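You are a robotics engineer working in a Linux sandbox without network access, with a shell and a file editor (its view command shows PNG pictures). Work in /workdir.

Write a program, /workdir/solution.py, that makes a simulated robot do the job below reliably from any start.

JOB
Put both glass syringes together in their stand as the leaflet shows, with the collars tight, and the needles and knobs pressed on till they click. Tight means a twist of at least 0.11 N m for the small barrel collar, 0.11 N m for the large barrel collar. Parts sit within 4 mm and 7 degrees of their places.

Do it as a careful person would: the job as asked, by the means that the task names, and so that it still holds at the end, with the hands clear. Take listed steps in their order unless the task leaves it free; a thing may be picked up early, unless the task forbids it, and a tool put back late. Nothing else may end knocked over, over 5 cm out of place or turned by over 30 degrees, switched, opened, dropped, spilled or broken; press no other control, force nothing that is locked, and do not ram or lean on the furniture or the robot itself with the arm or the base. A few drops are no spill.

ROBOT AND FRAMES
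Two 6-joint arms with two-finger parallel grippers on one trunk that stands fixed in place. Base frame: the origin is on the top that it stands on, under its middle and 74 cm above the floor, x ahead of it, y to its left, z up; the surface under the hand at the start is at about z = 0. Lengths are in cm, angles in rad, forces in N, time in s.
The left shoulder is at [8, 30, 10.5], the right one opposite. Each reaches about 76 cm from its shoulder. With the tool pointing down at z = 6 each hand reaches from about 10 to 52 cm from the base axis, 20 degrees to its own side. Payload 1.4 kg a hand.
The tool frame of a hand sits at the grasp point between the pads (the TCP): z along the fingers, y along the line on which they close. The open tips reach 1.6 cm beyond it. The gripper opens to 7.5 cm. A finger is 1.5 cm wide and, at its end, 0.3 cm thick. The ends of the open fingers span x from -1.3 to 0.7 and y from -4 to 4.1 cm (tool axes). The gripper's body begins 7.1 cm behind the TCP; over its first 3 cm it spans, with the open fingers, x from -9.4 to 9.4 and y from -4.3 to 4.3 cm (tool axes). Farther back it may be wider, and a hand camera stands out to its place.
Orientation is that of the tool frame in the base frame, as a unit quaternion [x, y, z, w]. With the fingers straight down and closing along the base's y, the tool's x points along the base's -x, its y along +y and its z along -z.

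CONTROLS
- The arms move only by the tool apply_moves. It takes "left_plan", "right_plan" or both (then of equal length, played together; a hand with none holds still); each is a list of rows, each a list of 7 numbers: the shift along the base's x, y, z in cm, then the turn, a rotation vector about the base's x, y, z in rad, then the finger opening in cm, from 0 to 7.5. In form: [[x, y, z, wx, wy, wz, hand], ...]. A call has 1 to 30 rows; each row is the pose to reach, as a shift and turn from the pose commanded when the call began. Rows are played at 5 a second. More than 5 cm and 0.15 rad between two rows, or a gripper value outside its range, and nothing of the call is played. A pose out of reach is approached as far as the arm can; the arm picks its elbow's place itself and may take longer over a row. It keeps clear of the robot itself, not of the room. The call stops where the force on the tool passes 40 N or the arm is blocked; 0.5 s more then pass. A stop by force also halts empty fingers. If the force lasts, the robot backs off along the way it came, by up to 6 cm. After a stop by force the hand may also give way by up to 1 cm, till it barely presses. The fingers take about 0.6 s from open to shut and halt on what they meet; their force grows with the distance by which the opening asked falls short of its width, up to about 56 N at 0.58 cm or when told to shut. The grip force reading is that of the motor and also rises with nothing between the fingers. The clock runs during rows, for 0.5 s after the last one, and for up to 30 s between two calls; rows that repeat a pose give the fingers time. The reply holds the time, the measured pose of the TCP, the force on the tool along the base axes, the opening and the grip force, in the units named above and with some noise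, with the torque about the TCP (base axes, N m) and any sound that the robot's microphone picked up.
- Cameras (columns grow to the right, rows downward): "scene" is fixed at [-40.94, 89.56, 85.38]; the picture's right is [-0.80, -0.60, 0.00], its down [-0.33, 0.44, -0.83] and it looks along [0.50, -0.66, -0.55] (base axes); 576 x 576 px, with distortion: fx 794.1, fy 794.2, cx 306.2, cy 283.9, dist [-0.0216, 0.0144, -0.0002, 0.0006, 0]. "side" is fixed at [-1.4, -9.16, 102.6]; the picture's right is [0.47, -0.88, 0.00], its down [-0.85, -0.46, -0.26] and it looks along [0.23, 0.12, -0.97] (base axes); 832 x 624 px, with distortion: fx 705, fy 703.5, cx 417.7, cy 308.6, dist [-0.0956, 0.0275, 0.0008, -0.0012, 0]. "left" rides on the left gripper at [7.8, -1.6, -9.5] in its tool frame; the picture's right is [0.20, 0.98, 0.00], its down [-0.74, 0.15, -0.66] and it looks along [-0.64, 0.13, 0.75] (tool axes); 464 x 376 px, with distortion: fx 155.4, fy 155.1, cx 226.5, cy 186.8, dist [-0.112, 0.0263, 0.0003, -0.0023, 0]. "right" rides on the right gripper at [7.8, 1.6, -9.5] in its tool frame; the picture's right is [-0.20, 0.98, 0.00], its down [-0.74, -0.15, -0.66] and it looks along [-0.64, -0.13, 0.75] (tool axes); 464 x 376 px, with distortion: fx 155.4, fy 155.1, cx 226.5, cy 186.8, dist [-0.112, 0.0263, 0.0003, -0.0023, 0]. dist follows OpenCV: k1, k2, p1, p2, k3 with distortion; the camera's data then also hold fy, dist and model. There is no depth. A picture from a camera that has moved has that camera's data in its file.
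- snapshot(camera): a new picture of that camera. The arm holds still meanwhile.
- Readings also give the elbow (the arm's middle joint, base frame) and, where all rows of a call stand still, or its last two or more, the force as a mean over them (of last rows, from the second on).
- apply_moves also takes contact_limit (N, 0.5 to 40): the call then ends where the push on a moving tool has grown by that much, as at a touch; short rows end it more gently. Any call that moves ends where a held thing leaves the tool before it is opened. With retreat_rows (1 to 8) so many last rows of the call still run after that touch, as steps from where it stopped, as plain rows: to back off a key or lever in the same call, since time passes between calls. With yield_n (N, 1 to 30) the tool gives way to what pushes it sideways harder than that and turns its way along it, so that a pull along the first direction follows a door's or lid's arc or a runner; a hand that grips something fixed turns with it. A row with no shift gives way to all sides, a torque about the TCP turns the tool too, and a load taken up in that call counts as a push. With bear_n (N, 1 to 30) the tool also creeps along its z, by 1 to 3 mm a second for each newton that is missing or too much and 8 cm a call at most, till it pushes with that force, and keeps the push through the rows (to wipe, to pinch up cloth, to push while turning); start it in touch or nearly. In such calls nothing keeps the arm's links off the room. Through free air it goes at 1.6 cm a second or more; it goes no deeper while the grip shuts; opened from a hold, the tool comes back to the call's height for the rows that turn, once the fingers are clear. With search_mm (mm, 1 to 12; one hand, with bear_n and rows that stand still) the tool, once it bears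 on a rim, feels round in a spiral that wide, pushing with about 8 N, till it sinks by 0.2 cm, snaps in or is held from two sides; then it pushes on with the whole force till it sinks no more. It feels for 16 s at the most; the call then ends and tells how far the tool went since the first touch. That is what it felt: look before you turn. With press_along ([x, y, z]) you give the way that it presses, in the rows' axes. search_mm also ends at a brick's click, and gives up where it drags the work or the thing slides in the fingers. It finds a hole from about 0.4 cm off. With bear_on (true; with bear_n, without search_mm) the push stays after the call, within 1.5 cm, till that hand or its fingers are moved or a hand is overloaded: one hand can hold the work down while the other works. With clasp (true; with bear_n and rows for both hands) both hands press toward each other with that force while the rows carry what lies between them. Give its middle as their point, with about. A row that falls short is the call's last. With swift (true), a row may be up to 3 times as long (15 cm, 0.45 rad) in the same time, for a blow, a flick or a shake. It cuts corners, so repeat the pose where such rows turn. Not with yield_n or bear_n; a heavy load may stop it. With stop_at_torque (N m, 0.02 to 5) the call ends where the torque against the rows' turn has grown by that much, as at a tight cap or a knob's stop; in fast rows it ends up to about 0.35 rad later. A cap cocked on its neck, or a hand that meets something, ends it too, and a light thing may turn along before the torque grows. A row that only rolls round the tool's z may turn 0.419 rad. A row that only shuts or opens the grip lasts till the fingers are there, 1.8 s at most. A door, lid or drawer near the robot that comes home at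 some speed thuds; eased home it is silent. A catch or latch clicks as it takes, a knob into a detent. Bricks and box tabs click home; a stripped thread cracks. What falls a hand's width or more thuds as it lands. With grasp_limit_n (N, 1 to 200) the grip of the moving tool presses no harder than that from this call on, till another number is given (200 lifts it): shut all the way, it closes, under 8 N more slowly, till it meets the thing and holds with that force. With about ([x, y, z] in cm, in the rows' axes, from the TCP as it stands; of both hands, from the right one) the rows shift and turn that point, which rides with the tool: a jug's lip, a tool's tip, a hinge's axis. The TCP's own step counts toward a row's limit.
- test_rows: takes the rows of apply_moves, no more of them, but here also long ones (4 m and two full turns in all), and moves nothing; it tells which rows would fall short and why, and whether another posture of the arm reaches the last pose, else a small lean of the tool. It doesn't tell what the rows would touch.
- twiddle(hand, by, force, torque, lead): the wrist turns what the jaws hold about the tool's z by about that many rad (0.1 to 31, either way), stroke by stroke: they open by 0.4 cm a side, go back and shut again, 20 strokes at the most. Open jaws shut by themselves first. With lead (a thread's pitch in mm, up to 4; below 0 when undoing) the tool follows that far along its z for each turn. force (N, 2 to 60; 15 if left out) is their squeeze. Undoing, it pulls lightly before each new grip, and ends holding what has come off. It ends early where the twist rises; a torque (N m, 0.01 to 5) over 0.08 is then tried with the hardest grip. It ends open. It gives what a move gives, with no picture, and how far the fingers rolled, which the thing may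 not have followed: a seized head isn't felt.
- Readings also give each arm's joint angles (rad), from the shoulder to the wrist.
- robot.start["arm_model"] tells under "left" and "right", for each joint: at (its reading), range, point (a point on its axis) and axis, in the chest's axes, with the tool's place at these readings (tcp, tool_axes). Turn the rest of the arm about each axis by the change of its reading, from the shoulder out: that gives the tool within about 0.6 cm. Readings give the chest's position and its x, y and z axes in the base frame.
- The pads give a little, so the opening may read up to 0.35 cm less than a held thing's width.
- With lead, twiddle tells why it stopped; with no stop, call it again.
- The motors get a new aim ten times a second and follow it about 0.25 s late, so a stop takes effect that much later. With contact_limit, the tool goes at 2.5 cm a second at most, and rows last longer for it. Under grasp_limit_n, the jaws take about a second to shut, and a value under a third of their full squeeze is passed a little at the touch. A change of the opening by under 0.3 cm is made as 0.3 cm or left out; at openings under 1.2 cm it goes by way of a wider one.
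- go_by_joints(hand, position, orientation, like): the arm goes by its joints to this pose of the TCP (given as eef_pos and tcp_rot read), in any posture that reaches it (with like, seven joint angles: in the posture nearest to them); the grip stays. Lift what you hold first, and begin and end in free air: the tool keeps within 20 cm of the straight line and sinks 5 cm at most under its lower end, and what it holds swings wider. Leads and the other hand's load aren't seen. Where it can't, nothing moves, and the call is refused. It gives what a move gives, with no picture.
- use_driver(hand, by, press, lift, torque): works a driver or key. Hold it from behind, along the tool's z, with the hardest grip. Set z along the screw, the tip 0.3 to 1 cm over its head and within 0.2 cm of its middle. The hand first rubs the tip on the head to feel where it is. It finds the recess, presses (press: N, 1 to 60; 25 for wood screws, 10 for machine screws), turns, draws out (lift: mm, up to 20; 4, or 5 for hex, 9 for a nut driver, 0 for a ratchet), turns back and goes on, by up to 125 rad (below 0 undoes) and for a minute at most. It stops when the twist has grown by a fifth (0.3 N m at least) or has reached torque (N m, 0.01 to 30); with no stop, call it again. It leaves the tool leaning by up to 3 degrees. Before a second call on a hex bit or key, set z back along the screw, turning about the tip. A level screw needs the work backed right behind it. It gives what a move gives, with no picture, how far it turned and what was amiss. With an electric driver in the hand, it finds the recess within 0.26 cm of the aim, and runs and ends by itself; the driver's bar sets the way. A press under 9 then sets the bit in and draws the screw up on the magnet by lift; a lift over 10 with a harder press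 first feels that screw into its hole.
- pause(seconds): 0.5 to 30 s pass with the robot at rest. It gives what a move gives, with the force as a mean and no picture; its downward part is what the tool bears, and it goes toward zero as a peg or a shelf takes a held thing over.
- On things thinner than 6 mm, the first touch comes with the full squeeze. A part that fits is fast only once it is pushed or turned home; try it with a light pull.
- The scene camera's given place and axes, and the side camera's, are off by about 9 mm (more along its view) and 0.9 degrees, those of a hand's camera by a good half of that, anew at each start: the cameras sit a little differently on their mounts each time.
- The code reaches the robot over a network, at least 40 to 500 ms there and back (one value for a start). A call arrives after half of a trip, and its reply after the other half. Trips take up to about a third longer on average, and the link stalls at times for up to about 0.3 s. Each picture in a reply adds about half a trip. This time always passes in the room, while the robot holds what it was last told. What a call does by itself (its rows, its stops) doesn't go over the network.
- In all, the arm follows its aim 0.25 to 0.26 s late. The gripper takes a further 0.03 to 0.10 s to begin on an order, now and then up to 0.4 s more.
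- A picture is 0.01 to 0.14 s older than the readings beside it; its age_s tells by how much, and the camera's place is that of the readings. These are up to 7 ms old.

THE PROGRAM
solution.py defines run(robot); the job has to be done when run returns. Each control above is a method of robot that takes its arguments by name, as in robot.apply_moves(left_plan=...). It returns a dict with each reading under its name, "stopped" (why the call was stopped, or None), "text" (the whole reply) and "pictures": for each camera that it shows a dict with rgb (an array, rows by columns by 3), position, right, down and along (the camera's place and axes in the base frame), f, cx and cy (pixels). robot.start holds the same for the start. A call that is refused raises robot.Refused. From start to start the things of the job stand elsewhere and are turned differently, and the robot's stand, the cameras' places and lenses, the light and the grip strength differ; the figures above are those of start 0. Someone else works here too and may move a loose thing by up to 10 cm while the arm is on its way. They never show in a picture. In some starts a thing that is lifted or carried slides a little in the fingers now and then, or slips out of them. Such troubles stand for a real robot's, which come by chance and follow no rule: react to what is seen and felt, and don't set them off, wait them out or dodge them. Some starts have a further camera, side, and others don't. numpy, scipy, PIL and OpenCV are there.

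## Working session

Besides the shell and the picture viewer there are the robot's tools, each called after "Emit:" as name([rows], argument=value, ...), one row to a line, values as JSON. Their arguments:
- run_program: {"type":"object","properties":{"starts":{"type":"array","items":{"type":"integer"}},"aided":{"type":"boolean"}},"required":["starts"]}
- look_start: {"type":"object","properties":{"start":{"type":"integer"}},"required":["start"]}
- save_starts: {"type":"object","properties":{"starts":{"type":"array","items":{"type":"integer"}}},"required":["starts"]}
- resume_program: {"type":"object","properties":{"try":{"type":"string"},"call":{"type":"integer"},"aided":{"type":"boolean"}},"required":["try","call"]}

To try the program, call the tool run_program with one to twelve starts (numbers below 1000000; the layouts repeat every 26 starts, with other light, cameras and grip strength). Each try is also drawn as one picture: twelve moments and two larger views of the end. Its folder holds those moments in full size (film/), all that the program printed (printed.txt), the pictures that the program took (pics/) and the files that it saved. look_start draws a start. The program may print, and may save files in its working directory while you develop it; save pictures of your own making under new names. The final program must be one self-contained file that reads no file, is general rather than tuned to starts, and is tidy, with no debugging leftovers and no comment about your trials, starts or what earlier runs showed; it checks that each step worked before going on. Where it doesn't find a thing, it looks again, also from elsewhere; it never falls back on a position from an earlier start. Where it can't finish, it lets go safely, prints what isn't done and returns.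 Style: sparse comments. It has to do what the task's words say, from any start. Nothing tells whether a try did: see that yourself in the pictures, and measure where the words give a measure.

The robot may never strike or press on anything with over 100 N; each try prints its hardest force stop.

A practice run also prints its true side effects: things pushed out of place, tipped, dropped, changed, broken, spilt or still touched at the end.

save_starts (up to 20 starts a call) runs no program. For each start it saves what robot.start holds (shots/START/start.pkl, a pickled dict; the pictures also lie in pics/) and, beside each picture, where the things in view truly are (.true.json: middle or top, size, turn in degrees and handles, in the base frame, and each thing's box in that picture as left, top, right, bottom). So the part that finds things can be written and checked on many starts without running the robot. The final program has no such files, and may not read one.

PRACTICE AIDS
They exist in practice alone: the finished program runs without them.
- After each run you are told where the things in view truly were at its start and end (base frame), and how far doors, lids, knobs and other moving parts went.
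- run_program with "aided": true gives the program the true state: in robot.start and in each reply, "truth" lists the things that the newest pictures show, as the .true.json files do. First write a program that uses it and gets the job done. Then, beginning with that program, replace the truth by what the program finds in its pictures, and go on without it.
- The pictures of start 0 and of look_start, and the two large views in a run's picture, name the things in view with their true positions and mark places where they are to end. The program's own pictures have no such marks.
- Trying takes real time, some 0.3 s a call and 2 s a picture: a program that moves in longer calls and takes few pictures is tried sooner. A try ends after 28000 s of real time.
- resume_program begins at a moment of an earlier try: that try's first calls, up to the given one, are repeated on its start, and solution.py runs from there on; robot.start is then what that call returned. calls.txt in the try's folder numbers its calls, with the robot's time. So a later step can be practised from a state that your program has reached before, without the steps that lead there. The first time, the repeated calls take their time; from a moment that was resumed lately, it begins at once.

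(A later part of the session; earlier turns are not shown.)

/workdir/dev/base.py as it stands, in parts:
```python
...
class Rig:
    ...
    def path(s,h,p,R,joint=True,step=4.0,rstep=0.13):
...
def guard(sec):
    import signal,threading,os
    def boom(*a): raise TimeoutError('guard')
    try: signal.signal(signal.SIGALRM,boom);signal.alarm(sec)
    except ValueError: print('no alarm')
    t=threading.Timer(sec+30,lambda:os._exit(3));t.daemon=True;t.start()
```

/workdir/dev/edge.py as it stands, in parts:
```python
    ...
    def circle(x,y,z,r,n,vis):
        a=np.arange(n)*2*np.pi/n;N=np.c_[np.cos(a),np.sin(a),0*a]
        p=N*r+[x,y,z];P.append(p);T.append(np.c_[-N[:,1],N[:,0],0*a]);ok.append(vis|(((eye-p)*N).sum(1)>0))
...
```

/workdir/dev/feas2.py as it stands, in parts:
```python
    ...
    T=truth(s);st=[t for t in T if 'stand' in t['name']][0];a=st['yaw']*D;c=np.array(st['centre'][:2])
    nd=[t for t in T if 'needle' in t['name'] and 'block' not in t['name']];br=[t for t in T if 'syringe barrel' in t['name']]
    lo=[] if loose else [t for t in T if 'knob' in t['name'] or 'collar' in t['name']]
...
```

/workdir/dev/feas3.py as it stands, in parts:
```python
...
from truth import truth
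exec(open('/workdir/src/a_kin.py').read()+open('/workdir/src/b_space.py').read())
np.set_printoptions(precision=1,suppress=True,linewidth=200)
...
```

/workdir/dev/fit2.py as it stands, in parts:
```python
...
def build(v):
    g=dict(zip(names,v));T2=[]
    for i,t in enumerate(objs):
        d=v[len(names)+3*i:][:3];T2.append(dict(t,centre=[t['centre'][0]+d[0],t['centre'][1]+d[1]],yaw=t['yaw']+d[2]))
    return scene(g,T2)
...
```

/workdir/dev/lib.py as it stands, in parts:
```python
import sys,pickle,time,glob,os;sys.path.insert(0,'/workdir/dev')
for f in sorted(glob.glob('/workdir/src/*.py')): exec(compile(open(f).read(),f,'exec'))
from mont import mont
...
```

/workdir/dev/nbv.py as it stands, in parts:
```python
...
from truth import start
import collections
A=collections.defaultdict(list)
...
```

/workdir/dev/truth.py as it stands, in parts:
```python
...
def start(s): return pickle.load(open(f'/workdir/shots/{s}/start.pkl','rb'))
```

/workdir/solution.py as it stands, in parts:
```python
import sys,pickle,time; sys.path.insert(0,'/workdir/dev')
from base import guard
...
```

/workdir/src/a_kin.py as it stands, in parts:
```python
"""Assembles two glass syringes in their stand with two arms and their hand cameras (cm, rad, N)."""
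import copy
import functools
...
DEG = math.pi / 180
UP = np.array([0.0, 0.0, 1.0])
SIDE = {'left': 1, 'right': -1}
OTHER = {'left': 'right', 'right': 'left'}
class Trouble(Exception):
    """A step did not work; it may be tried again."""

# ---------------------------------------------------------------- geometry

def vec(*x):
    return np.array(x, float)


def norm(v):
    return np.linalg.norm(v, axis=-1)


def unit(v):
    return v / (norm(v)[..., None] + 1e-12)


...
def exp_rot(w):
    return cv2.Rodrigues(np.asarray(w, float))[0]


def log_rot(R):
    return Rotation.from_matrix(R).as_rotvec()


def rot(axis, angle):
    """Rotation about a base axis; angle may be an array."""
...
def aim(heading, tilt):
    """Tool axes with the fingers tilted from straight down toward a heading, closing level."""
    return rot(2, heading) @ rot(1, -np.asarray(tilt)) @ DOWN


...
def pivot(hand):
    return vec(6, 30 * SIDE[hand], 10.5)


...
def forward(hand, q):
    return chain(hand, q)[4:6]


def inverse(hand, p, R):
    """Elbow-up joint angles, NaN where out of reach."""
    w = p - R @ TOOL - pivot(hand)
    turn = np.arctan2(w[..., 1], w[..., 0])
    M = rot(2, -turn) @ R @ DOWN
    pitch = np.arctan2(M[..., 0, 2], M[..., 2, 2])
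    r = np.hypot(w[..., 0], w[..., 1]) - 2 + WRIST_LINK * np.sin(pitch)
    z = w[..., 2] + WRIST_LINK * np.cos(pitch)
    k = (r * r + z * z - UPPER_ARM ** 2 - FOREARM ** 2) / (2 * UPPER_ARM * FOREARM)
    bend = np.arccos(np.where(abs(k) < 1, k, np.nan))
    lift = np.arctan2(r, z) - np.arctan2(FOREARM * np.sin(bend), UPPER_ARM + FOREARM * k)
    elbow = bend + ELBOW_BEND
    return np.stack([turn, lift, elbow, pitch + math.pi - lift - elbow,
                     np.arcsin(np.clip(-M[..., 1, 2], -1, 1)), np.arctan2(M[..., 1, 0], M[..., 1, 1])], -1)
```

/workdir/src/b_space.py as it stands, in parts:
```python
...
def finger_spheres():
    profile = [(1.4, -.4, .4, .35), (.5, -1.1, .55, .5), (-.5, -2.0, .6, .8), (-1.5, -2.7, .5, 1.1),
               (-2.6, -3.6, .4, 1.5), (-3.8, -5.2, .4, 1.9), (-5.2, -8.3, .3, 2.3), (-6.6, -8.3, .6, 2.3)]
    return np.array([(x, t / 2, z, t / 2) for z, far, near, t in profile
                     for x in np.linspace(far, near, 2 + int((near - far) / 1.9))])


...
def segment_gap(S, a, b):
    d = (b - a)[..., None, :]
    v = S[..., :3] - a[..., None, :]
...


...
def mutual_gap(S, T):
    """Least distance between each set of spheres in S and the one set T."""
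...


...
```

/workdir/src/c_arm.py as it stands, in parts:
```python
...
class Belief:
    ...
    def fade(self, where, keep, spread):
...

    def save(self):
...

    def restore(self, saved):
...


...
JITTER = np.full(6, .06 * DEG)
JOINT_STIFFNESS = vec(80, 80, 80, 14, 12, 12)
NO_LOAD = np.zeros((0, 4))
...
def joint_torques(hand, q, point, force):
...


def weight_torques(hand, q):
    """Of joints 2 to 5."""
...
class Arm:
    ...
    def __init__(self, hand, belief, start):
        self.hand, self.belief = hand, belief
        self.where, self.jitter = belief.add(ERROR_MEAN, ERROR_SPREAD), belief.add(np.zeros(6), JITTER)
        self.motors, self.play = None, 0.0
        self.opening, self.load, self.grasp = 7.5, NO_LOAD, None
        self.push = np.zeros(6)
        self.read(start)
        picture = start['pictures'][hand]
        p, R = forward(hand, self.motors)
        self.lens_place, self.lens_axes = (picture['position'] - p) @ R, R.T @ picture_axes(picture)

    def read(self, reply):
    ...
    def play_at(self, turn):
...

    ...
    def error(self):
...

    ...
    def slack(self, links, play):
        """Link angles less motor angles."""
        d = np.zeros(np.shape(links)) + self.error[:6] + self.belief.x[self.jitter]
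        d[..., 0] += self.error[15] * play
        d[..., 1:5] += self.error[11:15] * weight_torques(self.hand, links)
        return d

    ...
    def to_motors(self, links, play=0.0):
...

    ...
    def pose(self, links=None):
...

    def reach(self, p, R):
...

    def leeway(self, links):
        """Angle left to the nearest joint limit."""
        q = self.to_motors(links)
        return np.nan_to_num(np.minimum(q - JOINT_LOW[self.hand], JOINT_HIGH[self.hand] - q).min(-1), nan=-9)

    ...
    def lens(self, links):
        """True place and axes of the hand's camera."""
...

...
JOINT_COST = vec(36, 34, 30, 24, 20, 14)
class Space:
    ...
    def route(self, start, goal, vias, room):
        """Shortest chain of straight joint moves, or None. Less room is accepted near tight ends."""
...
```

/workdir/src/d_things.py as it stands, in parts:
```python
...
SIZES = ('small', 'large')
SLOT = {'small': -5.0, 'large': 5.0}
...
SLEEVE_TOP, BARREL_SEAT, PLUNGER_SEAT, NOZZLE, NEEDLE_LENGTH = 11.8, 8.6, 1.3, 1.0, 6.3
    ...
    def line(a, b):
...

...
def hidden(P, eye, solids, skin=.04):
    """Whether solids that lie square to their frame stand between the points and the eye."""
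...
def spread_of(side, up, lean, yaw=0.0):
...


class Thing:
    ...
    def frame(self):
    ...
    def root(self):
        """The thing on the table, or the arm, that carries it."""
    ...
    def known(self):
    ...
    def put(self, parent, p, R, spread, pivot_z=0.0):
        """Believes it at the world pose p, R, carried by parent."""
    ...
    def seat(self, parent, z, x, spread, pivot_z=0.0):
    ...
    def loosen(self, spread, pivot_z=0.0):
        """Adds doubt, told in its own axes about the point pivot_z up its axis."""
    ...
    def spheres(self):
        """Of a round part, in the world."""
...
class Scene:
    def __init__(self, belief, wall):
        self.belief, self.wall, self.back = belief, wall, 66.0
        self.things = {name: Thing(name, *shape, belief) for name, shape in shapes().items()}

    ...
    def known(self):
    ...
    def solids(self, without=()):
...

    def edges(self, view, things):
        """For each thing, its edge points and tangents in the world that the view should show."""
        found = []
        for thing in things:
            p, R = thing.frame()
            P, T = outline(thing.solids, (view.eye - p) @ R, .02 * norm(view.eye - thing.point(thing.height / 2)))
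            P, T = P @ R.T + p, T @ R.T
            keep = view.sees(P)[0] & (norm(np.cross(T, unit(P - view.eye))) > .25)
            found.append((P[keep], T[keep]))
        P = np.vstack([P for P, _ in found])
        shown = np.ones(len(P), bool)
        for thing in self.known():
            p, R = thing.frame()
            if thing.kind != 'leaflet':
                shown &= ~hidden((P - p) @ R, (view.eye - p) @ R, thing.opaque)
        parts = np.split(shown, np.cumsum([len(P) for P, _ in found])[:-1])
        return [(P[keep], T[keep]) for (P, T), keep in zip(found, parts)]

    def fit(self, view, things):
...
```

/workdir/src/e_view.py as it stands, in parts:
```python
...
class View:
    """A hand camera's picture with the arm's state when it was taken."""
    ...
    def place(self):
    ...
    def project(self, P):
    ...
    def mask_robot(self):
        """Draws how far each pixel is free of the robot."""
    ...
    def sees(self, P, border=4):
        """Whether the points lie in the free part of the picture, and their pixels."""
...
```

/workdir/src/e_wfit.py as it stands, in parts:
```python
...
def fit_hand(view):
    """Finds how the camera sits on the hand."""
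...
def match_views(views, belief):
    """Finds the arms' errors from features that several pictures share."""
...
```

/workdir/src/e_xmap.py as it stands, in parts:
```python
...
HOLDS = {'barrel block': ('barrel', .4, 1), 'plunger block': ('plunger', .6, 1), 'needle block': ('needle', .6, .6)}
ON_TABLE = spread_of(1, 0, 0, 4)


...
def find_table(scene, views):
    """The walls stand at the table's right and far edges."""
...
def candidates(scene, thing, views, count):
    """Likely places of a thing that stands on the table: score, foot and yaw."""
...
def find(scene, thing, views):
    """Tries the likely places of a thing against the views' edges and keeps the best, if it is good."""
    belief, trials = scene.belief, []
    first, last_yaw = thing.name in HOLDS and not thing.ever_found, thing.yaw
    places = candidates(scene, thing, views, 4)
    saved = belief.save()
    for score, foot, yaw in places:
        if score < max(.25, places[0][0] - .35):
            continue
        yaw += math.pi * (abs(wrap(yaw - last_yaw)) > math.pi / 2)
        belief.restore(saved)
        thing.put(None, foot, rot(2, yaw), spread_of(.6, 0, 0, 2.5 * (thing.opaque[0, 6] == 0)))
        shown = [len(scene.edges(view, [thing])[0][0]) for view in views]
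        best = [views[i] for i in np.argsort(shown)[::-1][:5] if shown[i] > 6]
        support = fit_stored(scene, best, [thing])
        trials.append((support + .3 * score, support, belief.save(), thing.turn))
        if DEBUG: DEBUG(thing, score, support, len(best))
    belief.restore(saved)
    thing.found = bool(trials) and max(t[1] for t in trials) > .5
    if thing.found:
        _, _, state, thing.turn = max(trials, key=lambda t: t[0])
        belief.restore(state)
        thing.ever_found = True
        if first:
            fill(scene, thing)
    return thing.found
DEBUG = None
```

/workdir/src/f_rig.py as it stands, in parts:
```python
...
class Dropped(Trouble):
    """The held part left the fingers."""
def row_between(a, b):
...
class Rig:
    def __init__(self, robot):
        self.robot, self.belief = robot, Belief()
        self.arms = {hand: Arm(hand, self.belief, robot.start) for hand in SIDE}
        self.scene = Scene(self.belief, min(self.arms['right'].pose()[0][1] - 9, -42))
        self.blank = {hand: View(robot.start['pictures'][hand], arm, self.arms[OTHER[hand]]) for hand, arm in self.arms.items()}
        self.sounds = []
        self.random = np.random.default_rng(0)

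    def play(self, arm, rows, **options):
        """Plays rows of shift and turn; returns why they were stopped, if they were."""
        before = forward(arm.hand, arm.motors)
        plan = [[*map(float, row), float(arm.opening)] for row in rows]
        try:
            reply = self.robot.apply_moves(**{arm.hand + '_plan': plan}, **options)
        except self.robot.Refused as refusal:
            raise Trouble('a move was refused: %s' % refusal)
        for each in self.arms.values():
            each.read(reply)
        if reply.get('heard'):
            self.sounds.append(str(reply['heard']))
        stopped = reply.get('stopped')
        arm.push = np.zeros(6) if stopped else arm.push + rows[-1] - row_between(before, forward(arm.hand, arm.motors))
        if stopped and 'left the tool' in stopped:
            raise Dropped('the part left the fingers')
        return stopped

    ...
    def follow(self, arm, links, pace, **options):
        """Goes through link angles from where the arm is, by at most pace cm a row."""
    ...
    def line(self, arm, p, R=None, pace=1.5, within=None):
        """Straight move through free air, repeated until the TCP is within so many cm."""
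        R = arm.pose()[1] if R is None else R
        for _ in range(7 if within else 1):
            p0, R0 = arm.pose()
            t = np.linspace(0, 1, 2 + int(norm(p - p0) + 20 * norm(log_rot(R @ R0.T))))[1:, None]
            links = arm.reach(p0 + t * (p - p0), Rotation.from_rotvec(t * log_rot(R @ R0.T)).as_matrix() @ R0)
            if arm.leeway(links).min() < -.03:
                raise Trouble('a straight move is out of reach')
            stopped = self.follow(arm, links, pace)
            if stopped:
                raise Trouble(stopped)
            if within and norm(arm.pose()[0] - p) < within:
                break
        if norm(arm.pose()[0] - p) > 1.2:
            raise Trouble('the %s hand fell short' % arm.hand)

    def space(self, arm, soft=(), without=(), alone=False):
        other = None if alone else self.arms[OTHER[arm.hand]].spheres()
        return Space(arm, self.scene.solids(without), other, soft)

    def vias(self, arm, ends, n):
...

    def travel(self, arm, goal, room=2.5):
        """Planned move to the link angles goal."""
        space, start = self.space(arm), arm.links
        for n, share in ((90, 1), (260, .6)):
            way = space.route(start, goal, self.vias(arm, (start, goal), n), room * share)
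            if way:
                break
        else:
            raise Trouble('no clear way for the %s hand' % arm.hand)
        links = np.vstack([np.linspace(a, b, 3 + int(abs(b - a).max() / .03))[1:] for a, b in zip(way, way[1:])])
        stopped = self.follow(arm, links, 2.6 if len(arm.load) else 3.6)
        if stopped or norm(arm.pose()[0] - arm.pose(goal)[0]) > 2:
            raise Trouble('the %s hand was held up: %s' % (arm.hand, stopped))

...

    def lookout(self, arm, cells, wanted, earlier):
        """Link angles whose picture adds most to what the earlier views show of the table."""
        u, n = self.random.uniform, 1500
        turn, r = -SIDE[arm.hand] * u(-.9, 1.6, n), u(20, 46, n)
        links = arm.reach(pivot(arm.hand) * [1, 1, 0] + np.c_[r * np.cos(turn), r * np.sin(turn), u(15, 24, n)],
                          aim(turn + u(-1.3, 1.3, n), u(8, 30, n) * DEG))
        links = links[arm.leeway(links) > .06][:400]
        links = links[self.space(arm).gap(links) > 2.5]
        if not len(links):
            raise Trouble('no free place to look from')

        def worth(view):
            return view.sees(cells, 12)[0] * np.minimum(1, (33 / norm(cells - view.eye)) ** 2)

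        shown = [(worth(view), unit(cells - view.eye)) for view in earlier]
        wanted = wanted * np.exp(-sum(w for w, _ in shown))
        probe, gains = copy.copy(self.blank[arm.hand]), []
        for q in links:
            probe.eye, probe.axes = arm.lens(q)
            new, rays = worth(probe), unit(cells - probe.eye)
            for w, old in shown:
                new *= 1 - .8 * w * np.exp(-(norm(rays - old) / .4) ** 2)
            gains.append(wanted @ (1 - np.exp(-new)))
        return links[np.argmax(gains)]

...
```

```bash
cd /workdir; python3 - <<'E'
s=open('src/b_space.py').read()
s=s.replace('''    profile = [(1.4, -.4, .4, .35), (.5, -1.1, .55, .5), (-.5, -2.0, .6, .8), (-1.5, -2.7, .5, 1.1),
               (-2.6, -3.6, .4, 1.5), (-3.8, -5.2, .4, 1.9), (-5.2, -8.3, .3, 2.3), (-6.6, -8.3, .6, 2.3)]
    return np.array([(x, t / 2, z, t / 2) for z, far, near, t in profile
                     for x in np.linspace(far, near, 2 + int((near - far) / 1.9))])''','''    profile = [(1.4, -.4, .4, .35), (.9, -.75, .6, .4), (.3, -1.15, .6, .5), (-.5, -1.65, .55, .7), (-1.5, -2.3, .45, 1.0),
               (-2.6, -3.1, .3, 1.4), (-3.8, -4.6, .2, 1.9), (-5.2, -8.3, .3, 2.3), (-6.6, -8.3, .6, 2.3)]
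    return np.array([(x, t / 2, z, t / 2) for z, far, near, t in profile
                     for x in np.linspace(far, near, 2 + int((near - far) / max(.7, t)))])''')
open('src/b_space.py','w').write(s)

s=open('src/c_arm.py').read()
s=s.replace("self.opening, self.load, self.grasp = 7.5, NO_LOAD, None\n        self.push = np.zeros(6)","self.opening, self.load, self.held = 7.5, NO_LOAD, None\n        self.push, self.strain, self.shunned = np.zeros(6), np.zeros(4), []")
s=s.replace("self.error[11:15] * weight_torques(self.hand, links)","self.error[11:15] * (weight_torques(self.hand, links) + self.strain)")
s=s.replace('''    def leeway(self, links):''','''    def aimed(self, p, R):
        """The pose that would be read with the TCP truly at p, R."""
        links = self.reach(p, R)
        if self.leeway(links) < -.03:
            raise Trouble('a pose is out of the %s hand\\'s reach' % self.hand)
        return forward(self.hand, self.to_motors(links, self.play_at(self.to_motors(links)[0])))

    def give(self, links, point, force):
        """How far the joints must be asked beyond where they are to press down on the point."""
        return joint_torques(self.hand, links, point, -force * UP) / JOINT_STIFFNESS

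    def dislike(self, links):
        """Cost of a posture: a wrist turned far, a joint near its end, or one like a posture that failed."""
        cost = .35 * abs(links[..., 4]) + .25 * abs(links[..., 5]) + 6 * np.maximum(.2 - self.leeway(links), 0)
        for failed in self.shunned:
            cost = cost + 2 * np.exp(-(norm(links - failed) / .4) ** 2)
        return np.nan_to_num(cost, nan=99)

    def leeway(self, links):''')
open('src/c_arm.py','w').write(s)

s=open('src/f_rig.py').read()
s=s.replace("arm.push = np.zeros(6) if stopped else","arm.push = np.zeros(6) if stopped else")
s=s.replace('''    def space(self, arm''','''    def nudge(self, arm, p, R, more=np.zeros(6)):
        """One short move by what the TCP lacks of the pose, and more."""
        row = row_between(forward(arm.hand, arm.motors), arm.aimed(p, R)) + more
        n = math.ceil(max(norm(row[:3]) / .8, norm(row[3:]) / .05, .1))
        stopped = self.play(arm, np.linspace(0, 1, n + 1)[1:, None] * row)
        if stopped:
            raise Trouble(stopped)

    def space(self, arm''')
a=s.index('    def travel');b=s.index('    def lookout')
s=s[:a]+'''    def travel(self, arm, goal, room=2.5, may_ask=True):
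        """Planned move to the link angles goal; the other hand makes way if it has to."""
        other = self.arms[OTHER[arm.hand]]
        if may_ask:
            self.make_way(arm, goal[None])
        for n, share in ((90, 1), (260, .6)):
            way = self.space(arm).route(arm.links, goal, self.vias(arm, (arm.links, goal), n), room * share)
            if way:
                break
            if may_ask and not other.held:
                self.park(other)
        else:
            arm.shunned.append(goal)
            raise Trouble('no clear way for the %s hand' % arm.hand)
        links = np.vstack([np.linspace(a, b, 3 + int(abs(b - a).max() / .03))[1:] for a, b in zip(way, way[1:])])
        stopped = self.follow(arm, links, 2.6 if arm.held else 3.6)
        if stopped or norm(arm.pose()[0] - arm.pose(goal)[0]) > 2:
            arm.shunned.append(goal)
            raise Trouble('the %s hand was held up: %s' % (arm.hand, stopped))

    def make_way(self, arm, links):
        other = self.arms[OTHER[arm.hand]]
        if not other.held and mutual_gap(arm.spheres(links), other.spheres()).min() < 3:
            self.park(other)

    def park(self, arm):
        """Raises the hand over its own side of the table."""
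        turn, r, z = np.array(list(itertools.product(SIDE[arm.hand] * vec(.6, .3, 0, -.2), (24, 29), (25, 29)))).T
        links = arm.reach(pivot(arm.hand) * [1, 1, 0] + np.c_[r * np.cos(turn), r * np.sin(turn), z], aim(turn, 45 * DEG))
        best = links[np.argmax(np.minimum(self.space(arm).gap(links), 4) + SIDE[arm.hand] * turn - .01 * r)]
        if abs(best - arm.links).max() > .1:
            self.travel(arm, best, may_ask=False)

    def unfold(self):
        """Leans both arms back from where they start, clear of whatever stands on the table."""
        for arm in self.arms.values():
            self.follow(arm, arm.links - np.linspace(.1, 1, 10)[:, None] * vec(0, .45, 0, 0, 0, 0), 3)
            self.park(arm)
'''
s=s.replace("        self.blank = {hand: View(robot.start['pictures'][hand], arm, self.arms[OTHER[hand]]) for hand, arm in self.arms.items()}\n","")
open('src/f_rig.py','w').write(s)
s=open('src/d_things.py').read()
s=s.replace("self.belief, self.wall, self.back = belief, wall, 66.0","self.belief, self.wall, self.back, self.left = belief, wall, 66.0, 60.0")
open('src/d_things.py','w').write(s)
s=open('src/e_xmap.py').read()
s=s.replace("        if DEBUG: DEBUG(thing, score, support, len(best))\n","        note('   try', thing.name, thing.point(0), score, support, len(best))\n").replace("DEBUG = None\n",'''

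def turn_round(scene, thing):
    """Swaps the ends of a block or the stand."""
    thing.turn = thing.turn @ rot(2, math.pi)


def ends_evidence(scene, thing, view):
    """How much better the view fits the small and large ends as believed than swapped."""
    family, saved, scores = scene.family(thing), scene.belief.save(), []
    for _ in range(2):
        scene.belief.fade(view.arm.jitter, 0, JITTER)
        thing.loosen(spread_of(.2, 0, 0, 1))
        scene.fit(view, family)
        scores.append((np.concatenate(scene.support(view, family)) - .5).sum())
        scene.belief.restore(saved)
        turn_round(scene, thing)
    return scores[0] - scores[1]
''').replace("ON_TABLE = spread_of(1, 0, 0, 4)\n","")
open('src/e_xmap.py','w').write(s)
s=open('src/a_kin.py').read()
s=s.replace('''

# ---------------------------------------------------------------- geometry''','''

def note(*words):
    pass


# ---------------------------------------------------------------- geometry''')
open('src/a_kin.py','w').write(s)
E
cat > src/g_eyes.py <<'E'


# ---------------------------------------------------------------- looking

ON_TABLE = ('stand', 'plunger block', 'barrel block', 'needle block', 'large collar', 'small collar', 'small knob', 'large knob')


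class Eyes(Rig):
    def __init__(self, robot):
        super().__init__(robot)
        self.first = {hand: View(robot.start['pictures'][hand], arm, self.arms[OTHER[hand]]) for hand, arm in self.arms.items()}

    def snapshot(self, arm):
        return View(self.robot.snapshot(camera=arm.hand)['pictures'][arm.hand], arm, self.arms[OTHER[arm.hand]])

    def lookout(self, arm, wanted, earlier):
        """Link angles whose picture adds most to what the earlier views show of the table."""
        u, n = self.random.uniform, 1500
        turn, r = -SIDE[arm.hand] * u(-.9, 1.6, n), u(20, 46, n)
        links = arm.reach(pivot(arm.hand) * [1, 1, 0] + np.c_[r * np.cos(turn), r * np.sin(turn), u(15, 24, n)],
                          aim(turn + u(-1.3, 1.3, n), u(8, 30, n) * DEG))
        links = links[arm.leeway(links) > .06][:400]
        links = links[self.space(arm).gap(links) > 3]
        if not len(links):
            raise Trouble('no free place to look from')

        def worth(view):
            return view.sees(TABLE_CELLS, 12)[0] * np.minimum(1, (33 / norm(TABLE_CELLS - view.eye)) ** 2)

        shown = [(worth(view), unit(TABLE_CELLS - view.eye)) for view in earlier]
        wanted = wanted * np.exp(-sum(w for w, _ in shown))
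        probe, gains = copy.copy(self.first[arm.hand]), []
        probe.depth = np.where(probe.depth > 0, 1e3, 0)
        for q in links:
            probe.eye, probe.axes = arm.lens(q)
            new, rays = worth(probe), unit(TABLE_CELLS - probe.eye)
            for w, old in shown:
                new *= 1 - .8 * w * np.exp(-(norm(rays - old) / .4) ** 2)
            gains.append(wanted @ (1 - np.exp(-new)) * math.exp(-.15 * arm.dislike(q)))
        return links[np.argmax(gains)]

    def sweep(self, arm, views, openings, wanted=np.ones(len(TABLE_CELLS))):
        for opening in openings:
            try:
                self.grip(arm, opening, 10)
                self.travel(arm, self.lookout(arm, wanted, views))
                views.append(self.snapshot(arm))
            except Trouble as trouble:
                note('skipped a view:', trouble)

    def survey(self):
        """Looks over the table with both hands, learns the arms' errors and finds every thing."""
        scene, views = self.scene, []
        self.unfold()
        level = list(self.first.values())
        for arm in self.arms.values():
            level.append(self.snapshot(arm))
            self.sweep(arm, views, (7.5, 4, 7.5, 2, 0, 7.5))
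            self.park(arm)
        views += level
        for view in views:
            fit_hand(view)
        match_views(views, self.belief)
        for view in views:
            view.mask_robot()
        find_table(scene, views)
        _, foot, yaw = candidates(scene, scene['leaflet'], views, 1)[0]
        scene['leaflet'].put(None, foot, rot(2, yaw), np.zeros(6))
        for name in ON_TABLE:
            find(scene, scene[name], views)
        self.find_missing()
        for name in ('barrel block', 'plunger block', 'stand'):
            self.tell_ends(scene[name], views)

    def find_missing(self):
        """Looks for whatever is not where it was believed: first near there, then all over the table."""
        for turn in range(4):
            missing = [self.scene[name] for name in ON_TABLE if not self.scene[name].found]
            if not missing:
                return
            note('looking for', [t.name for t in missing])
            views, wanted = [], np.ones(len(TABLE_CELLS))
            if turn < 2 and missing[0].ever_found:
                wanted = np.exp(-(norm(TABLE_CELLS - missing[0].point(0)) / 13) ** 2)
            for arm in self.arms.values():
                if not arm.held:
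                    self.sweep(arm, views, (7.5,) * (2 if wanted.min() < 1 else 5), wanted)
                    self.park(arm)
            for thing in missing:
                find(self.scene, thing, views)
        raise Trouble('cannot find the ' + missing[0].name)

    def tell_ends(self, thing, views):
        """Settles which end of a block or the stand is the large one, looking closer until it is plain."""
        evidence, sides = sum(ends_evidence(self.scene, thing, view) for view in views), []
        for turn in range(7):
            note('ends of', thing.name, evidence)
            if evidence < 0:
                turn_round(self.scene, thing)
                evidence = -evidence
            if evidence > 18:
                break
            try:
                view = self.look(np.array([thing.point(thing.height, SLOT[SIZES[turn % 2]])]), across=sides, steep=True)
                sides.append(thing.point(0) - view.eye)
                evidence += ends_evidence(self.scene, thing, view)
            except Trouble as trouble:
                note('no look:', trouble)
            self.find_missing()

    def viewpoint(self, arm, points, across, steep, keep_clear):
        """Score and link angles of the best place to see the points from, across the directions given."""
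        target, u, n = points.mean(0), self.random.uniform, 2500
        heading, slope, far = u(-math.pi, math.pi, n), u(15, 50 if steep else 78, n) * DEG, u(12, 36, n)
        R = aim(heading + u(-.5, .5, n), slope - u(0, 30, n) * DEG)
        links = arm.reach(target - far[:, None] * aim(heading, slope)[..., 2] - R @ arm.lens_place, R)
        links = np.vstack([arm.links, links[arm.leeway(links) > .08]])
        p, R = arm.pose(links)
        rays = target - p - R @ arm.lens_place
        score = -.13 * norm(rays) - arm.dislike(links) * .6 - .004 * norm((links - arm.links) * JOINT_COST)
        for side in across:
            score += 3 / len(across) * np.minimum(abs(np.cross(unit(rays), unit(side * [1, 1, 0]))[:, 2]), .8)
        score[0] += .3
        space, probe = self.space(arm), copy.copy(self.first[arm.hand])
        other = self.arms[OTHER[arm.hand]].spheres(load=NO_LOAD)
        order = np.argsort(-score)
        for group in np.array_split(order, 1 + len(order) // 40):
            gap = space.gap(links[group])
            if keep_clear is not None:
                gap = np.minimum(gap, mutual_gap(arm.spheres(links[group]), keep_clear) - 1)
            for i in group[gap > 1.8]:
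                probe.eye, probe.axes = arm.lens(links[i])
                near = points + .6 * unit(probe.eye - points)
                if (self.first[arm.hand].at(probe.depth, probe.sees(points)[1]).all() and norm(probe.project(points) - probe.centre).max() < 150
                        and segment_gap(other, np.tile(probe.eye, (len(near), 1)), near).min() > .15
                        and not self.scene.hides(near, probe.eye).any()):
                    return score[i], links[i]
        return -99, None

    def look(self, points, arms=None, across=(), steep=False, keep_clear=None):
        """Brings a free hand's camera to where it shows the points, and observes."""
        options = [(*self.viewpoint(arm, points, across, steep, keep_clear), arm)
                   for arm in arms or self.arms.values() if not arm.held]
        _, links, arm = max(options, key=lambda option: option[0], default=(0, None, None))
        if links is None:
            raise Trouble('no free place to look from')
        if abs(links - arm.links).max() > .01:
            self.travel(arm, links, may_ask=False)
        return self.observe(arm)

    def observe(self, arm):
        """Takes a picture and fits all things to it. One that it shows to be gone counts as missing."""
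        view, scene = self.snapshot(arm), self.scene
        things = [t for t in scene.known() if t.kind != 'leaflet']
        for thing in things:
            if thing.parent is None:
                thing.loosen(spread_of(.04, 0, 0, .25 * (thing.opaque[0, 6] == 0)))
        saved = self.belief.save()
        scene.fit(view, things)
        view.support = dict(zip(things, scene.support(view, things)))
        astray = self.astray(view)
        if astray:
            self.belief.restore(saved)
            for thing in astray:
                thing.loosen(spread_of(.8, 0, 0, 4 * (thing.opaque[0, 6] == 0)))
            scene.fit(view, things)
            view.support = dict(zip(things, scene.support(view, things)))
            astray = self.astray(view)
        if astray:
            self.belief.restore(saved)
            scene.fit(view, [t for t in things if t.root not in astray])
            for thing in astray:
                note('astray:', thing.name)
                thing.found = False
        for each in self.arms.values():
            self.weigh(each)
        return view

    def astray(self, view):
        out = []
        for thing in view.support:
            if thing.parent is None and norm(thing.point(0) - view.eye) < 42:
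                support = view.support[thing]
                if len(support) > (60 if thing.opaque[0, 6] == 0 else 14) and support.mean() < .4:
                    out.append(thing)
        return out

    def weigh(self, arm):
        """Notes the room that the held part takes, in tool axes."""
        arm.load = NO_LOAD
        if arm.held:
            p, R = arm.pose()
            S = np.vstack([t.spheres() for t in self.scene.family(arm.held)])
            arm.load = np.c_[(S[:, :3] - p) @ R, S[:, 3]]
E
python3 - <<'E'
s=open('/workdir/src/d_things.py').read()
s=s.replace('''        shown = np.ones(len(P), bool)
        for thing in self.known():
            p, R = thing.frame()
            if thing.kind != 'leaflet':
                shown &= ~hidden((P - p) @ R, (view.eye - p) @ R, thing.opaque)
        parts = np.split(shown, ''','''        parts = np.split(~self.hides(P, view.eye), ''')
s=s.replace('''    def edges(self, view, things):''','''    def hides(self, P, eye):
        out = np.zeros(len(P), bool)
        for thing in self.known():
            p, R = thing.frame()
            if thing.kind != 'leaflet':
                out |= hidden((P - p) @ R, (eye - p) @ R, thing.opaque)
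        return out

    def edges(self, view, things):''')
open('/workdir/src/d_things.py','w').write(s)
E
cat > src/h_hands.py <<'E'


# ---------------------------------------------------------------- picking up and putting in

Grasp = collections.namedtuple('Grasp', 'point depth tilts')
GRASPS = {'barrel': Grasp(vec(0, 0, .2), 3.0, (30, 36, 42, 50, 60)),
          'plunger': Grasp(vec(0, 0, .4), 2.5, (30, 36, 42, 50, 60)),
          'collar': Grasp(vec(.1, 0, .9), 1.08, (22, 27, 33, 40, 46)),
          'knob': Grasp(vec(.1, 0, .9), 1.25, (22, 27, 33, 40, 46))}
HEADINGS = np.arange(0, 360, 7.5) * DEG
Plan = collections.namedtuple('Plan', 'arm height turns')
Gate = collections.namedtuple('Gate', 'tip holder z x')


def width(part):
    return .5 if part.kind == 'plunger' else 2 * part.opaque[0, 6]


def tip_drop(tilt):
    """How far the fingers' lowest point lies under the TCP."""
    return max(.45 * math.sin(tilt) + 1.6 * math.cos(tilt), .85 * math.sin(tilt) + 1.2 * math.cos(tilt))


def grip_height(part, point, depth, tilt):
    """Where on the part's axis the tool's point lies when the fingers reach this deep under the part's top."""
    return part.height - depth + tip_drop(tilt) + (aim(0, tilt) @ point)[2]


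class Hands(Eyes):
    def names(self, *things):
        return [t.name for thing in things for t in self.scene.family(thing)]

    def station(self, arm, part, tilt, foot, rises, soft, force=0, below=0):
        """Best score and tool axes for holding the part with its foot there and at so many cm higher."""
        grasp = GRASPS[part.kind]
        height, R = grip_height(part, grasp.point, grasp.depth, tilt), aim(HEADINGS, tilt)
        p = foot + (height + vec(*rises))[:, None, None] * UP - R @ grasp.point
        links = arm.reach(p, np.broadcast_to(R, p.shape + (3,)))
        up = aim(0, tilt)[2]
        load = np.array([(*(grasp.point + (z - height) * up), part.solids[:, 6].max() if z > 0 else .4)
                         for z in np.arange(.5 - below, part.height)])
        gap = self.space(arm, soft, self.names(part), alone=True).gap(links, width(part) + 2, load).min(0)
        pressing = links[0] + arm.give(links[0], foot, force)
        score = 1.5 * np.minimum(gap, 2) - arm.dislike(links).max(0) - arm.dislike(pressing) * (force > 0)
        score[gap < .3] = -50
        return score.max(), R[score.argmax()]

    def plan(self, part, stations):
        """Picks the hand, its tilt and its heading at each station: (foot, rises, soft names, force, length below)."""
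        best, grasp = (-30, None), GRASPS[part.kind]
        for arm, (rank, tilt) in itertools.product(self.arms.values(), enumerate(vec(*grasp.tilts) * DEG)):
            scores, turns = zip(*[self.station(arm, part, tilt, *station) for station in stations])
            score = (min(scores) + np.mean(scores)) / 2 - .25 * rank
            if min(scores) > -30 and score > best[0]:
                best = score, Plan(arm, grip_height(part, grasp.point, grasp.depth, tilt), turns)
        if best[1] is None:
            raise Trouble('no hand has room to move the ' + part.name)
        note('plan', part.name, best[1].arm.hand, best[0], [(math.acos(-R[2, 2]) / DEG, math.atan2(R[1, 2], R[0, 2]) / DEG) for R in best[1].turns])
        return best[1]

    def require(self, view, *things):
        """Makes sure that the things are where they are believed."""
        for thing in things:
            support = view.support.get(thing, [])
            if not thing.known or (len(support) > 10 and support.mean() < .33):
                if isinstance(thing.root, Thing):
                    thing.root.found = False
                raise Trouble('the %s is not where it was' % thing.name)

    def glide(self, arm, goal, rises, within=.04):
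        """Comes down to goal(0) by these heights over it, and corrects until the TCP is there."""
        for rise in list(rises) + [0] * 6:
            p, R = goal(rise)
            miss = p - arm.pose()[0]
            if rise == 0 and norm(miss[:2]) < within and abs(miss[2]) < .08 and norm(log_rot(R @ arm.pose()[1].T)) < .008:
                break
            self.nudge(arm, p, R)
        miss = goal(0)[0] - arm.pose()[0]
        note('   glide miss', miss, log_rot(goal(0)[1] @ arm.pose()[1].T) / DEG)
        if norm(miss) > .35:
            raise Trouble('the %s hand does not get to its place' % arm.hand)

    def pick(self, part, plan, lift):
        arm, R, point = plan.arm, plan.turns[0], GRASPS[part.kind].point

        def goal(rise):
            return part.point(plan.height) + rise * UP - R @ point, R

        self.grip(arm, min(width(part) + 2, 7.5))
        self.make_way(arm, arm.reach(goal(0)[0], R)[None])
        self.travel(arm, arm.reach(*goal(lift)))
        self.require(self.observe(arm), part)
        self.line(arm, *goal(GRASPS[part.kind].depth + 1))
        self.require(self.observe(arm), part)
        self.glide(arm, goal, (1.8, .8, .3), .06)
        self.grip(arm, 0, 20)
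        self.grip(arm, 0)
        note('   width', arm.width)
        holder = part.parent
        if not -.33 < arm.width - width(part) < .1:
            self.let_go(arm, 3 + GRASPS[part.kind].depth)
            part.root.found = False
            raise Trouble('the fingers did not close on the ' + part.name)
        self.take(arm, part, plan.height)
        if holder:
            self.jostle(holder)
        self.raise_part(arm, lift, 0 if holder is None else 1 if part.kind == 'plunger' else 3)

    def take(self, arm, part, height):
        """Believes the part centred between the fingers."""
        (p, R), (_, axes), grip = arm.pose(), part.frame(), part.point(height)
        across = R[:, 1]
        up = unit(axes[:, 2] - across * (axes[:, 2] @ across))
        grip = grip - across * ((grip - p) @ across)
        axes = np.c_[np.cross(across, up), across, up]
        part.put(arm, grip - height * up, axes, vec(.08, .02, .06, .3 * DEG, 1.2 * DEG, 0), height)
        arm.held, arm.grip_height, arm.grip_width = part, height, arm.width
        self.weigh(arm)

    def jostle(self, thing):
        thing.root.loosen(spread_of(.15, 0, 0, 1))

    def raise_part(self, arm, lift, careful):
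        """Straight up, the first cm in small corrected steps."""
        p, R = arm.pose()
        for rise in np.arange(.4, careful + .5, .6):
            self.nudge(arm, p + rise * UP, R)
        self.line(arm, p + lift * UP, R, pace=.9)
        self.check_grip(arm)

    def check_grip(self, arm):
        if abs(arm.width - arm.grip_width) > .2:
            raise Dropped('the %s left the fingers' % arm.held.name)

    def let_go(self, arm, rise, spare=1.6):
        self.grip(arm, min(arm.width + spare, 7.5))
        arm.held, arm.load = None, NO_LOAD
        p, R = arm.pose()
        self.nudge(arm, p + .6 * UP, R)
        self.line(arm, p + rise * UP, R)

    def holding(self, arm, R, tip, place):
        """The TCP's pose, near the axes R, at which the held part stands upright with its point tip at the place."""
        p0, R0 = arm.pose()
        R = exp_rot(np.cross(R @ R0.T @ arm.held.frame()[1][:, 2], UP)) @ R
        return place - R @ R0.T @ (arm.held.point(tip) - p0), R

    def present(self, arm, R, gate, travel, above=1.5):
        """Brings the held part over a gate, and looks at both from two sides."""
        part, other = arm.held, self.arms[OTHER[arm.hand]]

        def goal(rise):
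            return self.holding(arm, R, gate.tip, gate.holder.point(gate.z, gate.x) + rise * UP)

        stroke = np.array([arm.reach(*goal(rise)) for rise in (above, -travel / 2, -travel)])
        self.make_way(arm, stroke)
        self.travel(arm, arm.reach(*goal(above + 1)))
        self.check_grip(arm)
        part.loosen(vec(.06, .01, .06, .1 * DEG, 1.5 * DEG, 0), arm.grip_height)
        view = self.observe(arm)
        self.require(view, gate.holder)
        self.line(arm, *goal(above))
        points = np.array([gate.holder.point(gate.z + .1, gate.x), part.point(gate.tip)])
        try:
            self.require(self.look(points, [other], [points[0] - view.eye], keep_clear=np.vstack(arm.spheres(stroke))), gate.holder)
        except Trouble as trouble:
            if not gate.holder.known:
                raise
            note('no side view:', trouble)

    def lower(self, arm, goal, depth, step, strain):
        """Goes down from goal(0) by steps, until it is this deep or lags by strain cm. Returns how deep it got."""
        asked = got = goal(0)[0][2] - arm.pose()[0][2]
        trace = []
        while got < depth - .03 and asked - got < strain:
            more = min(step, depth - got + .1)
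            self.nudge(arm, *goal(-got - more))
            asked, got = asked + more, goal(0)[0][2] - arm.pose()[0][2]
            trace.append('%.2f/%.2f(%.0f;%.2f)' % (got, asked - got, arm.force[2], norm((goal(-got)[0] - arm.pose()[0])[:2])))
        note('   lower', *trace)
        return got

    def enter(self, arm, R, gate, depth=.5):
        """Passes the held part's tip through a gate; where it is stopped there, tries again a little aside."""
        rings = [(0, 0)] + [(.11, a) for a in (0, 180, 90, 270)] + [(.22, a) for a in (0, 180, 45, 225, 135, 315, 90, 270)]
        ahead = math.atan2(R[1, 2], R[0, 2])
        for r, angle in rings:
            aside = r * rot(2, ahead + angle * DEG)[:, 0]

            def goal(rise):
                return self.holding(arm, R, gate.tip, gate.holder.point(gate.z, gate.x) + aside + (rise + .2) * UP)

            self.glide(arm, goal, (.6, .25))
            if self.lower(arm, goal, depth + .2, .2, .55) > depth:
                return lambda rise: goal(rise - .2)
            note('   stopped at the gate', r, angle)
            self.nudge(arm, *goal(.9), -arm.push * 0)
            self.nudge(arm, *goal(.9))
        raise Trouble('the %s does not go into the %s' % (arm.held.name, gate.holder.name))

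    def press(self, arm, goal, tip, force, sound=None):
        """Presses straight down ever harder, up to the force or till a sound is heard, and eases off again."""
        rest, drift, heard, trace = arm.push.copy(), np.zeros(6), len(self.sounds), []
        forces = list(np.arange(3, force + 1, 3))
        try:
            while forces:
                f, links = forces.pop(0), arm.links
                point = arm.held.point(tip)
                arm.strain = joint_torques(arm.hand, links, point, f * UP)[1:5]
                p, R = goal(arm.pose()[0][2] - goal(0)[0][2])
                here = forward(arm.hand, arm.motors)
                drift += .4 * row_between(here, arm.aimed(p, R))
                bent = row_between(here, forward(arm.hand, arm.motors + arm.give(links, point, f)))
                self.nudge(arm, p, R, rest + bent + drift - arm.push)
                miss = goal(0)[0] - arm.pose()[0]
                trace.append('%d:%.2f(%.0f;%.2f;%.1f)' % (f, miss[2], arm.force[2], norm(miss[:2]), norm(log_rot(R @ arm.pose()[1].T)) / DEG))
                if len(self.sounds) > heard:
                    trace.append(self.sounds[-1])
                    heard, forces = 1e9, [x for x in (f / 2, 0) if x < f]
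                elif not forces and f > 0:
                    forces = [x for x in (f / 2, 0) if f >= force - 3] if f >= force - 3 else []
        finally:
            arm.strain = np.zeros(4)
            note('   press', *trace)
        return heard == 1e9
E
sed -i 's/^import copy/import collections\nimport copy/' src/a_kin.py
cat > src/i_job.py <<'E'


# ---------------------------------------------------------------- the job

HUB_DEPTH, KNOB_DEPTH, COLLAR_REST, BRIDGE_TOP = .6, .8, .45, 9.6


class Job(Hands):
    def __init__(self, robot):
        super().__init__(robot)
        self.done = []

    def parts(self, size):
        return [self.scene[size + ' ' + kind] for kind in ('barrel', 'needle', 'plunger', 'collar', 'knob')]

    def source(self, part, lift):
        return part.point(0), (0, lift), ['table'] + ([part.parent.name] if part.parent else []), 0, 0

    def seat_barrel(self, size):
        barrel, stand = self.parts(size)[0], self.scene['stand']
        plan = self.plan(barrel, [self.source(barrel, 5), (stand.point(BARREL_SEAT, SLOT[size]), (0, 5.8), ['stand'], 0, 0)])
        self.pick(barrel, plan, 5)
        self.put_barrel(size, plan.arm, plan.turns[1])

    def put_barrel(self, size, arm, R):
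        barrel, needle = self.parts(size)[:2]
        stand, x = self.scene['stand'], SLOT[size]
        gate = Gate(NOZZLE, stand, SLEEVE_TOP, x)
        if needle.parent is barrel:
            tip = HUB_DEPTH - NEEDLE_LENGTH
            self.present(arm, R, Gate(tip, stand, SLEEVE_TOP, x), 9)
            self.enter(arm, R, Gate(tip, stand, BRIDGE_TOP, x))
        else:
            self.present(arm, R, gate, 2.2, 2.3)
        goal = self.enter(arm, R, gate)
        full = SLEEVE_TOP - BRIDGE_TOP
        got = self.lower(arm, goal, full + .5, .35, .5)
        if abs(got - full) > .35:
            raise Trouble('the %s does not go down in its sleeve' % barrel.name)
        self.nudge(arm, *goal(.4 - got))
        barrel.seat(stand, BARREL_SEAT, x, spread_of(.04, .05, .8), 2)
        self.jostle(stand)
        self.let_go(arm, 4.5)
        self.require(self.observe(arm), barrel)

    def fit_needle(self, size):
        barrel, needle = self.parts(size)[:2]
        stand, block = self.scene['stand'], self.scene['needle block']
        home = stand.point(BARREL_SEAT, SLOT[size])
        plan = self.plan(barrel, [(home, (0, 5), ['stand'], 0, 0),
                                  (needle.point(NEEDLE_LENGTH - HUB_DEPTH), (0, 6), [block.name, needle.name], 25, 5.7),
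                                  (home, (0, 11.4), ['stand'], 0, 5.7)])
        arm, R = plan.arm, plan.turns[1]
        self.pick(barrel, plan, 5)
        gate = Gate(0, needle, NEEDLE_LENGTH, 0)
        self.present(arm, R, gate, 1)
        goal = self.enter(arm, R, gate, .25)
        self.lower(arm, goal, 1, .2, .3)
        if not self.press(arm, goal, 0, 33):
            raise Trouble('the %s did not click' % needle.name)
        needle.seat(barrel, HUB_DEPTH - NEEDLE_LENGTH, 0, spread_of(.03, .1, 1.5), NEEDLE_LENGTH)
        self.weigh(arm)
        self.jostle(block)
        self.raise_part(arm, 6, 4)
        self.observe(arm)
        self.put_barrel(size, arm, plan.turns[2])

    def fit_plunger(self, size):
        barrel, _, plunger = self.parts(size)[:3]
        full = barrel.height - PLUNGER_SEAT
        plan = self.plan(plunger, [self.source(plunger, 4), (barrel.point(PLUNGER_SEAT), (0, full + 2.5), [barrel.name, 'stand'], 0, 0)])
        arm, R = plan.arm, plan.turns[1]
        self.pick(plunger, plan, 4)
        gate = Gate(0, barrel, barrel.height, 0)
        self.present(arm, R, gate, full)
        goal = self.enter(arm, R, gate)
        got = self.lower(arm, goal, full + .4, .5, .7)
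        if abs(got - full) > .35:
            raise Trouble('the %s does not go down in its barrel' % plunger.name)
        self.nudge(arm, *goal(.5 - got))
        plunger.seat(barrel, PLUNGER_SEAT, 0, spread_of(.03, .1, 1.2), .6)
        self.jostle(barrel)
        self.let_go(arm, 4.5)
        self.require(self.observe(arm), plunger)

    def place_collar(self, size):
        barrel, _, plunger, collar, _ = self.parts(size)
        rest = barrel.point(barrel.height - COLLAR_REST)
        plan = self.plan(collar, [self.source(collar, 6), (rest, (0, 6), [barrel.name, plunger.name], 0, 0)])
        arm, R = plan.arm, plan.turns[1]
        self.pick(collar, plan, 6)
        self.present(arm, R, Gate(0, plunger, plunger.height, 0), 3.5)
        self.enter(arm, R, Gate(.9, plunger, plunger.height, 0), .6)
        goal = self.enter(arm, R, Gate(0, barrel, barrel.height, 0), .2)
        got = self.lower(arm, goal, 1, .2, .4)
        self.nudge(arm, *goal(.3 - got))
        collar.seat(barrel, barrel.height - COLLAR_REST, 0, spread_of(.04, .15, 1.5), .5)
        self.jostle(barrel)
        self.let_go(arm, 5.5)
        self.require(self.observe(arm), collar)

    def fit_knob(self, size):
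        barrel, _, plunger, _, knob = self.parts(size)
        plan = self.plan(knob, [self.source(knob, 6), (plunger.point(plunger.height - KNOB_DEPTH), (0, 3.5), self.names(barrel), 25, 0)])
        arm, R = plan.arm, plan.turns[1]
        self.pick(knob, plan, 6)
        gate = Gate(0, plunger, plunger.height, 0)
        self.present(arm, R, gate, 1)
        goal = self.enter(arm, R, gate, .25)
        self.lower(arm, goal, 1.2, .2, .3)
        if not self.press(arm, goal, 0, 33):
            raise Trouble('the %s did not click' % knob.name)
        knob.seat(plunger, plunger.height - KNOB_DEPTH, 0, spread_of(.03, .15, 1.5), .5)
        self.jostle(barrel)
        self.let_go(arm, 4)
        self.require(self.observe(arm), knob)

    def steps(self):
        return [(step, size) for step in (self.seat_barrel, self.fit_needle, self.fit_plunger, self.place_collar, self.fit_knob)
                for size in SIZES]

    def work(self):
        if not self.done:
            self.survey()
            self.finished('survey')
        for step, size in self.steps():
            name = '%s (%s)' % (step.__name__.replace('_', ' '), size)
            if name in self.done:
                continue
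            for attempt in range(3):
                try:
                    self.find_missing()
                    step(size)
                    break
                except Trouble as trouble:
                    print('%s: %s' % (name, trouble))
                    if any(arm.held for arm in self.arms.values()) or attempt == 2:
                        raise
            self.finished(name)

    def finished(self, name):
        self.done.append(name)


def run(robot):
    job = Job(robot)
    try:
        job.work()
    except Trouble as trouble:
        print('Not finished: %s' % trouble)
E
cat > dev/hook.py <<'E'


# ================================================================ development hooks
import sys, pickle, time, os, traceback
sys.path.insert(0, '/workdir/dev')
from base import guard
np.set_printoptions(precision=2, suppress=True, linewidth=250)
CFG = __CFG__
DEV = dict(calls=0, t=0, truth={}, log=open('log.txt', 'w', buffering=1), job=None)


def fmt(w):
    if isinstance(w, (float, np.floating)): return '%.2f' % w
    if isinstance(w, (list, tuple)): return '[' + ' '.join(map(fmt, w)) + ']'
    return str(w)


def note(*words):
    DEV['log'].write('[%d %.0fs] ' % (DEV['calls'], DEV['t']) + ' '.join(map(fmt, words)) + '\n')


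_print = print
def print(*a):
    note('PRINT', *a); _print(*a)


class Proxy:
    def __init__(s, r): s.r, s.start, s.Refused = r, r.start, r.Refused
    def __getattr__(s, name):
        def call(**k):
            rep = getattr(s.r, name)(**k)
            DEV['calls'] += 1; DEV['t'] = rep.get('t', DEV['t'])
            if rep.get('truth'): DEV['truth'] = rep['truth']
            if rep.get('stopped') or rep.get('heard'): note('   !!', rep.get('stopped'), rep.get('heard'))
            if 'would meet' in rep.get('text', '') or 'fell short' in rep.get('text', '') or 'out of reach' in rep.get('text', ''): note('   !! text', rep['text'][:300].replace('\n', ' '))
            if DEV['calls'] > CFG.get('max_calls', 4000): raise SystemExit
            return rep
        return call


def true_of(thing):
    key = {'collar': thing.size + ' barrel collar', 'barrel': thing.size + ' syringe barrel', 'plunger': thing.size + ' syringe plunger', 'needle': 'syringe needle', 'knob': 'thumb knob'}.get(thing.kind, thing.name)
    T = [t for t in DEV['truth'] if key in t['name']]
    return min(T, key=lambda t: norm(vec(*t['centre']) - thing.point(thing.height / 2))) if T else None


def dump(job, f):
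    r, job.robot = job.robot, None
    pickle.dump((job, DEV['calls']), open(f, 'wb')); job.robot = r


_observe = Eyes.observe
def observe(self, arm):
    before = {t.name: (t.parent.hand if isinstance(t.parent, Arm) else t.parent and t.parent.name, t.turn.copy(), t.found) for t in self.scene.things.values()}
    prior = self.belief.save()
    view = _observe(self, arm)
    S = [(t, s) for t, s in view.support.items() if len(s) > 8 and norm(t.point(0) - view.eye) < 40]
    out = []
    for t, s in S:
        k = true_of(t)
        out.append('%s%s %.2f/%d' % (t.name[0], t.kind[:3], s.mean(), len(s)) + (' %s' % (t.point(t.height / 2) - k['centre']).round(1) + ('t%d' % k['tilt'] if k['tilt'] % 180 else '') if k else ''))
    note('   see', arm.hand, ' | '.join(out).replace('  ', ' ').replace('[ ', '['))
    im = cv2.resize((255 * (view.rgb[..., ::-1] / 255.) ** .8).astype(np.uint8), None, fx=3, fy=3, interpolation=cv2.INTER_CUBIC)
    for P, _ in self.scene.edges(view, list(view.support)):
        for u in view.project(P): cv2.circle(im, tuple(np.round(((u + .5) * 3 - .5) * 8).astype(int).tolist()), 8, (0, 0, 255), -1, cv2.LINE_AA, 3)
    cv2.imwrite('o%04d.jpg' % DEV['calls'], im[::-1, ::-1])
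    a = {h: (x.motors, x.play, x.width) for h, x in self.arms.items()}
    pickle.dump(dict(hand=arm.hand, arms=a, prior=prior, things=before, truth=DEV['truth'], rgb=view.rgb, motors=view.motors), open('o%04d.pkl' % DEV['calls'], 'wb'))
    return view
Eyes.observe = observe


def finished(self, name):
    self.done.append(name); note('=== DONE', name)
    dump(self, 'ck%04d.pkl' % DEV['calls'])
    if CFG.get('until') == name: raise SystemExit
Job.finished = finished


def run(robot):
    guard(CFG.get('guard', 5000)); t0 = time.time()
    if __name__ not in sys.modules:
        import types; m = types.ModuleType(__name__); m.__dict__.update(globals()); sys.modules[__name__] = m
    if CFG.get('resume'):
        class U(pickle.Unpickler):
            def find_class(s, m, n): return globals()[n] if n in globals() and not m.startswith(('numpy', 'scipy', 'builtins', 'collections', 'copyreg')) else super().find_class(m, n)
        job, DEV['calls'] = U(open(CFG['resume'], 'rb')).load(); job.robot = Proxy(robot)
    else:
        job = Job(Proxy(robot))
    try:
        exec(CFG.get('do', 'job.work()'))
    except SystemExit: pass
    except Trouble as e: print('Not finished:', e)
    except Exception: print(traceback.format_exc()[-900:])
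    print('done', len(job.done), job.done[-1:], 'calls', DEV['calls'], 'real %.0f' % (time.time() - t0))
E
cat > build.sh <<'E'
#!/bin/bash
# build.sh            -> final ; build.sh "{cfg}" -> with development hooks
cd /workdir
if [ -z "$1" ]; then cat src/*.py > solution.py; else
python3 - "$1" <<'P'
import sys,glob
open('solution.py','w').write(''.join(open(f).read() for f in sorted(glob.glob('src/*.py')))+open('dev/hook.py').read().replace('__CFG__',sys.argv[1]))
P
fi
python3 -m py_compile solution.py && wc -l solution.py
E
chmod +x build.sh; ./build.sh "{}"; python3 -m pyflakes solution.py 2>&1 | head
```

```text
1876 solution.py
python3.13: No module named pyflakes
```

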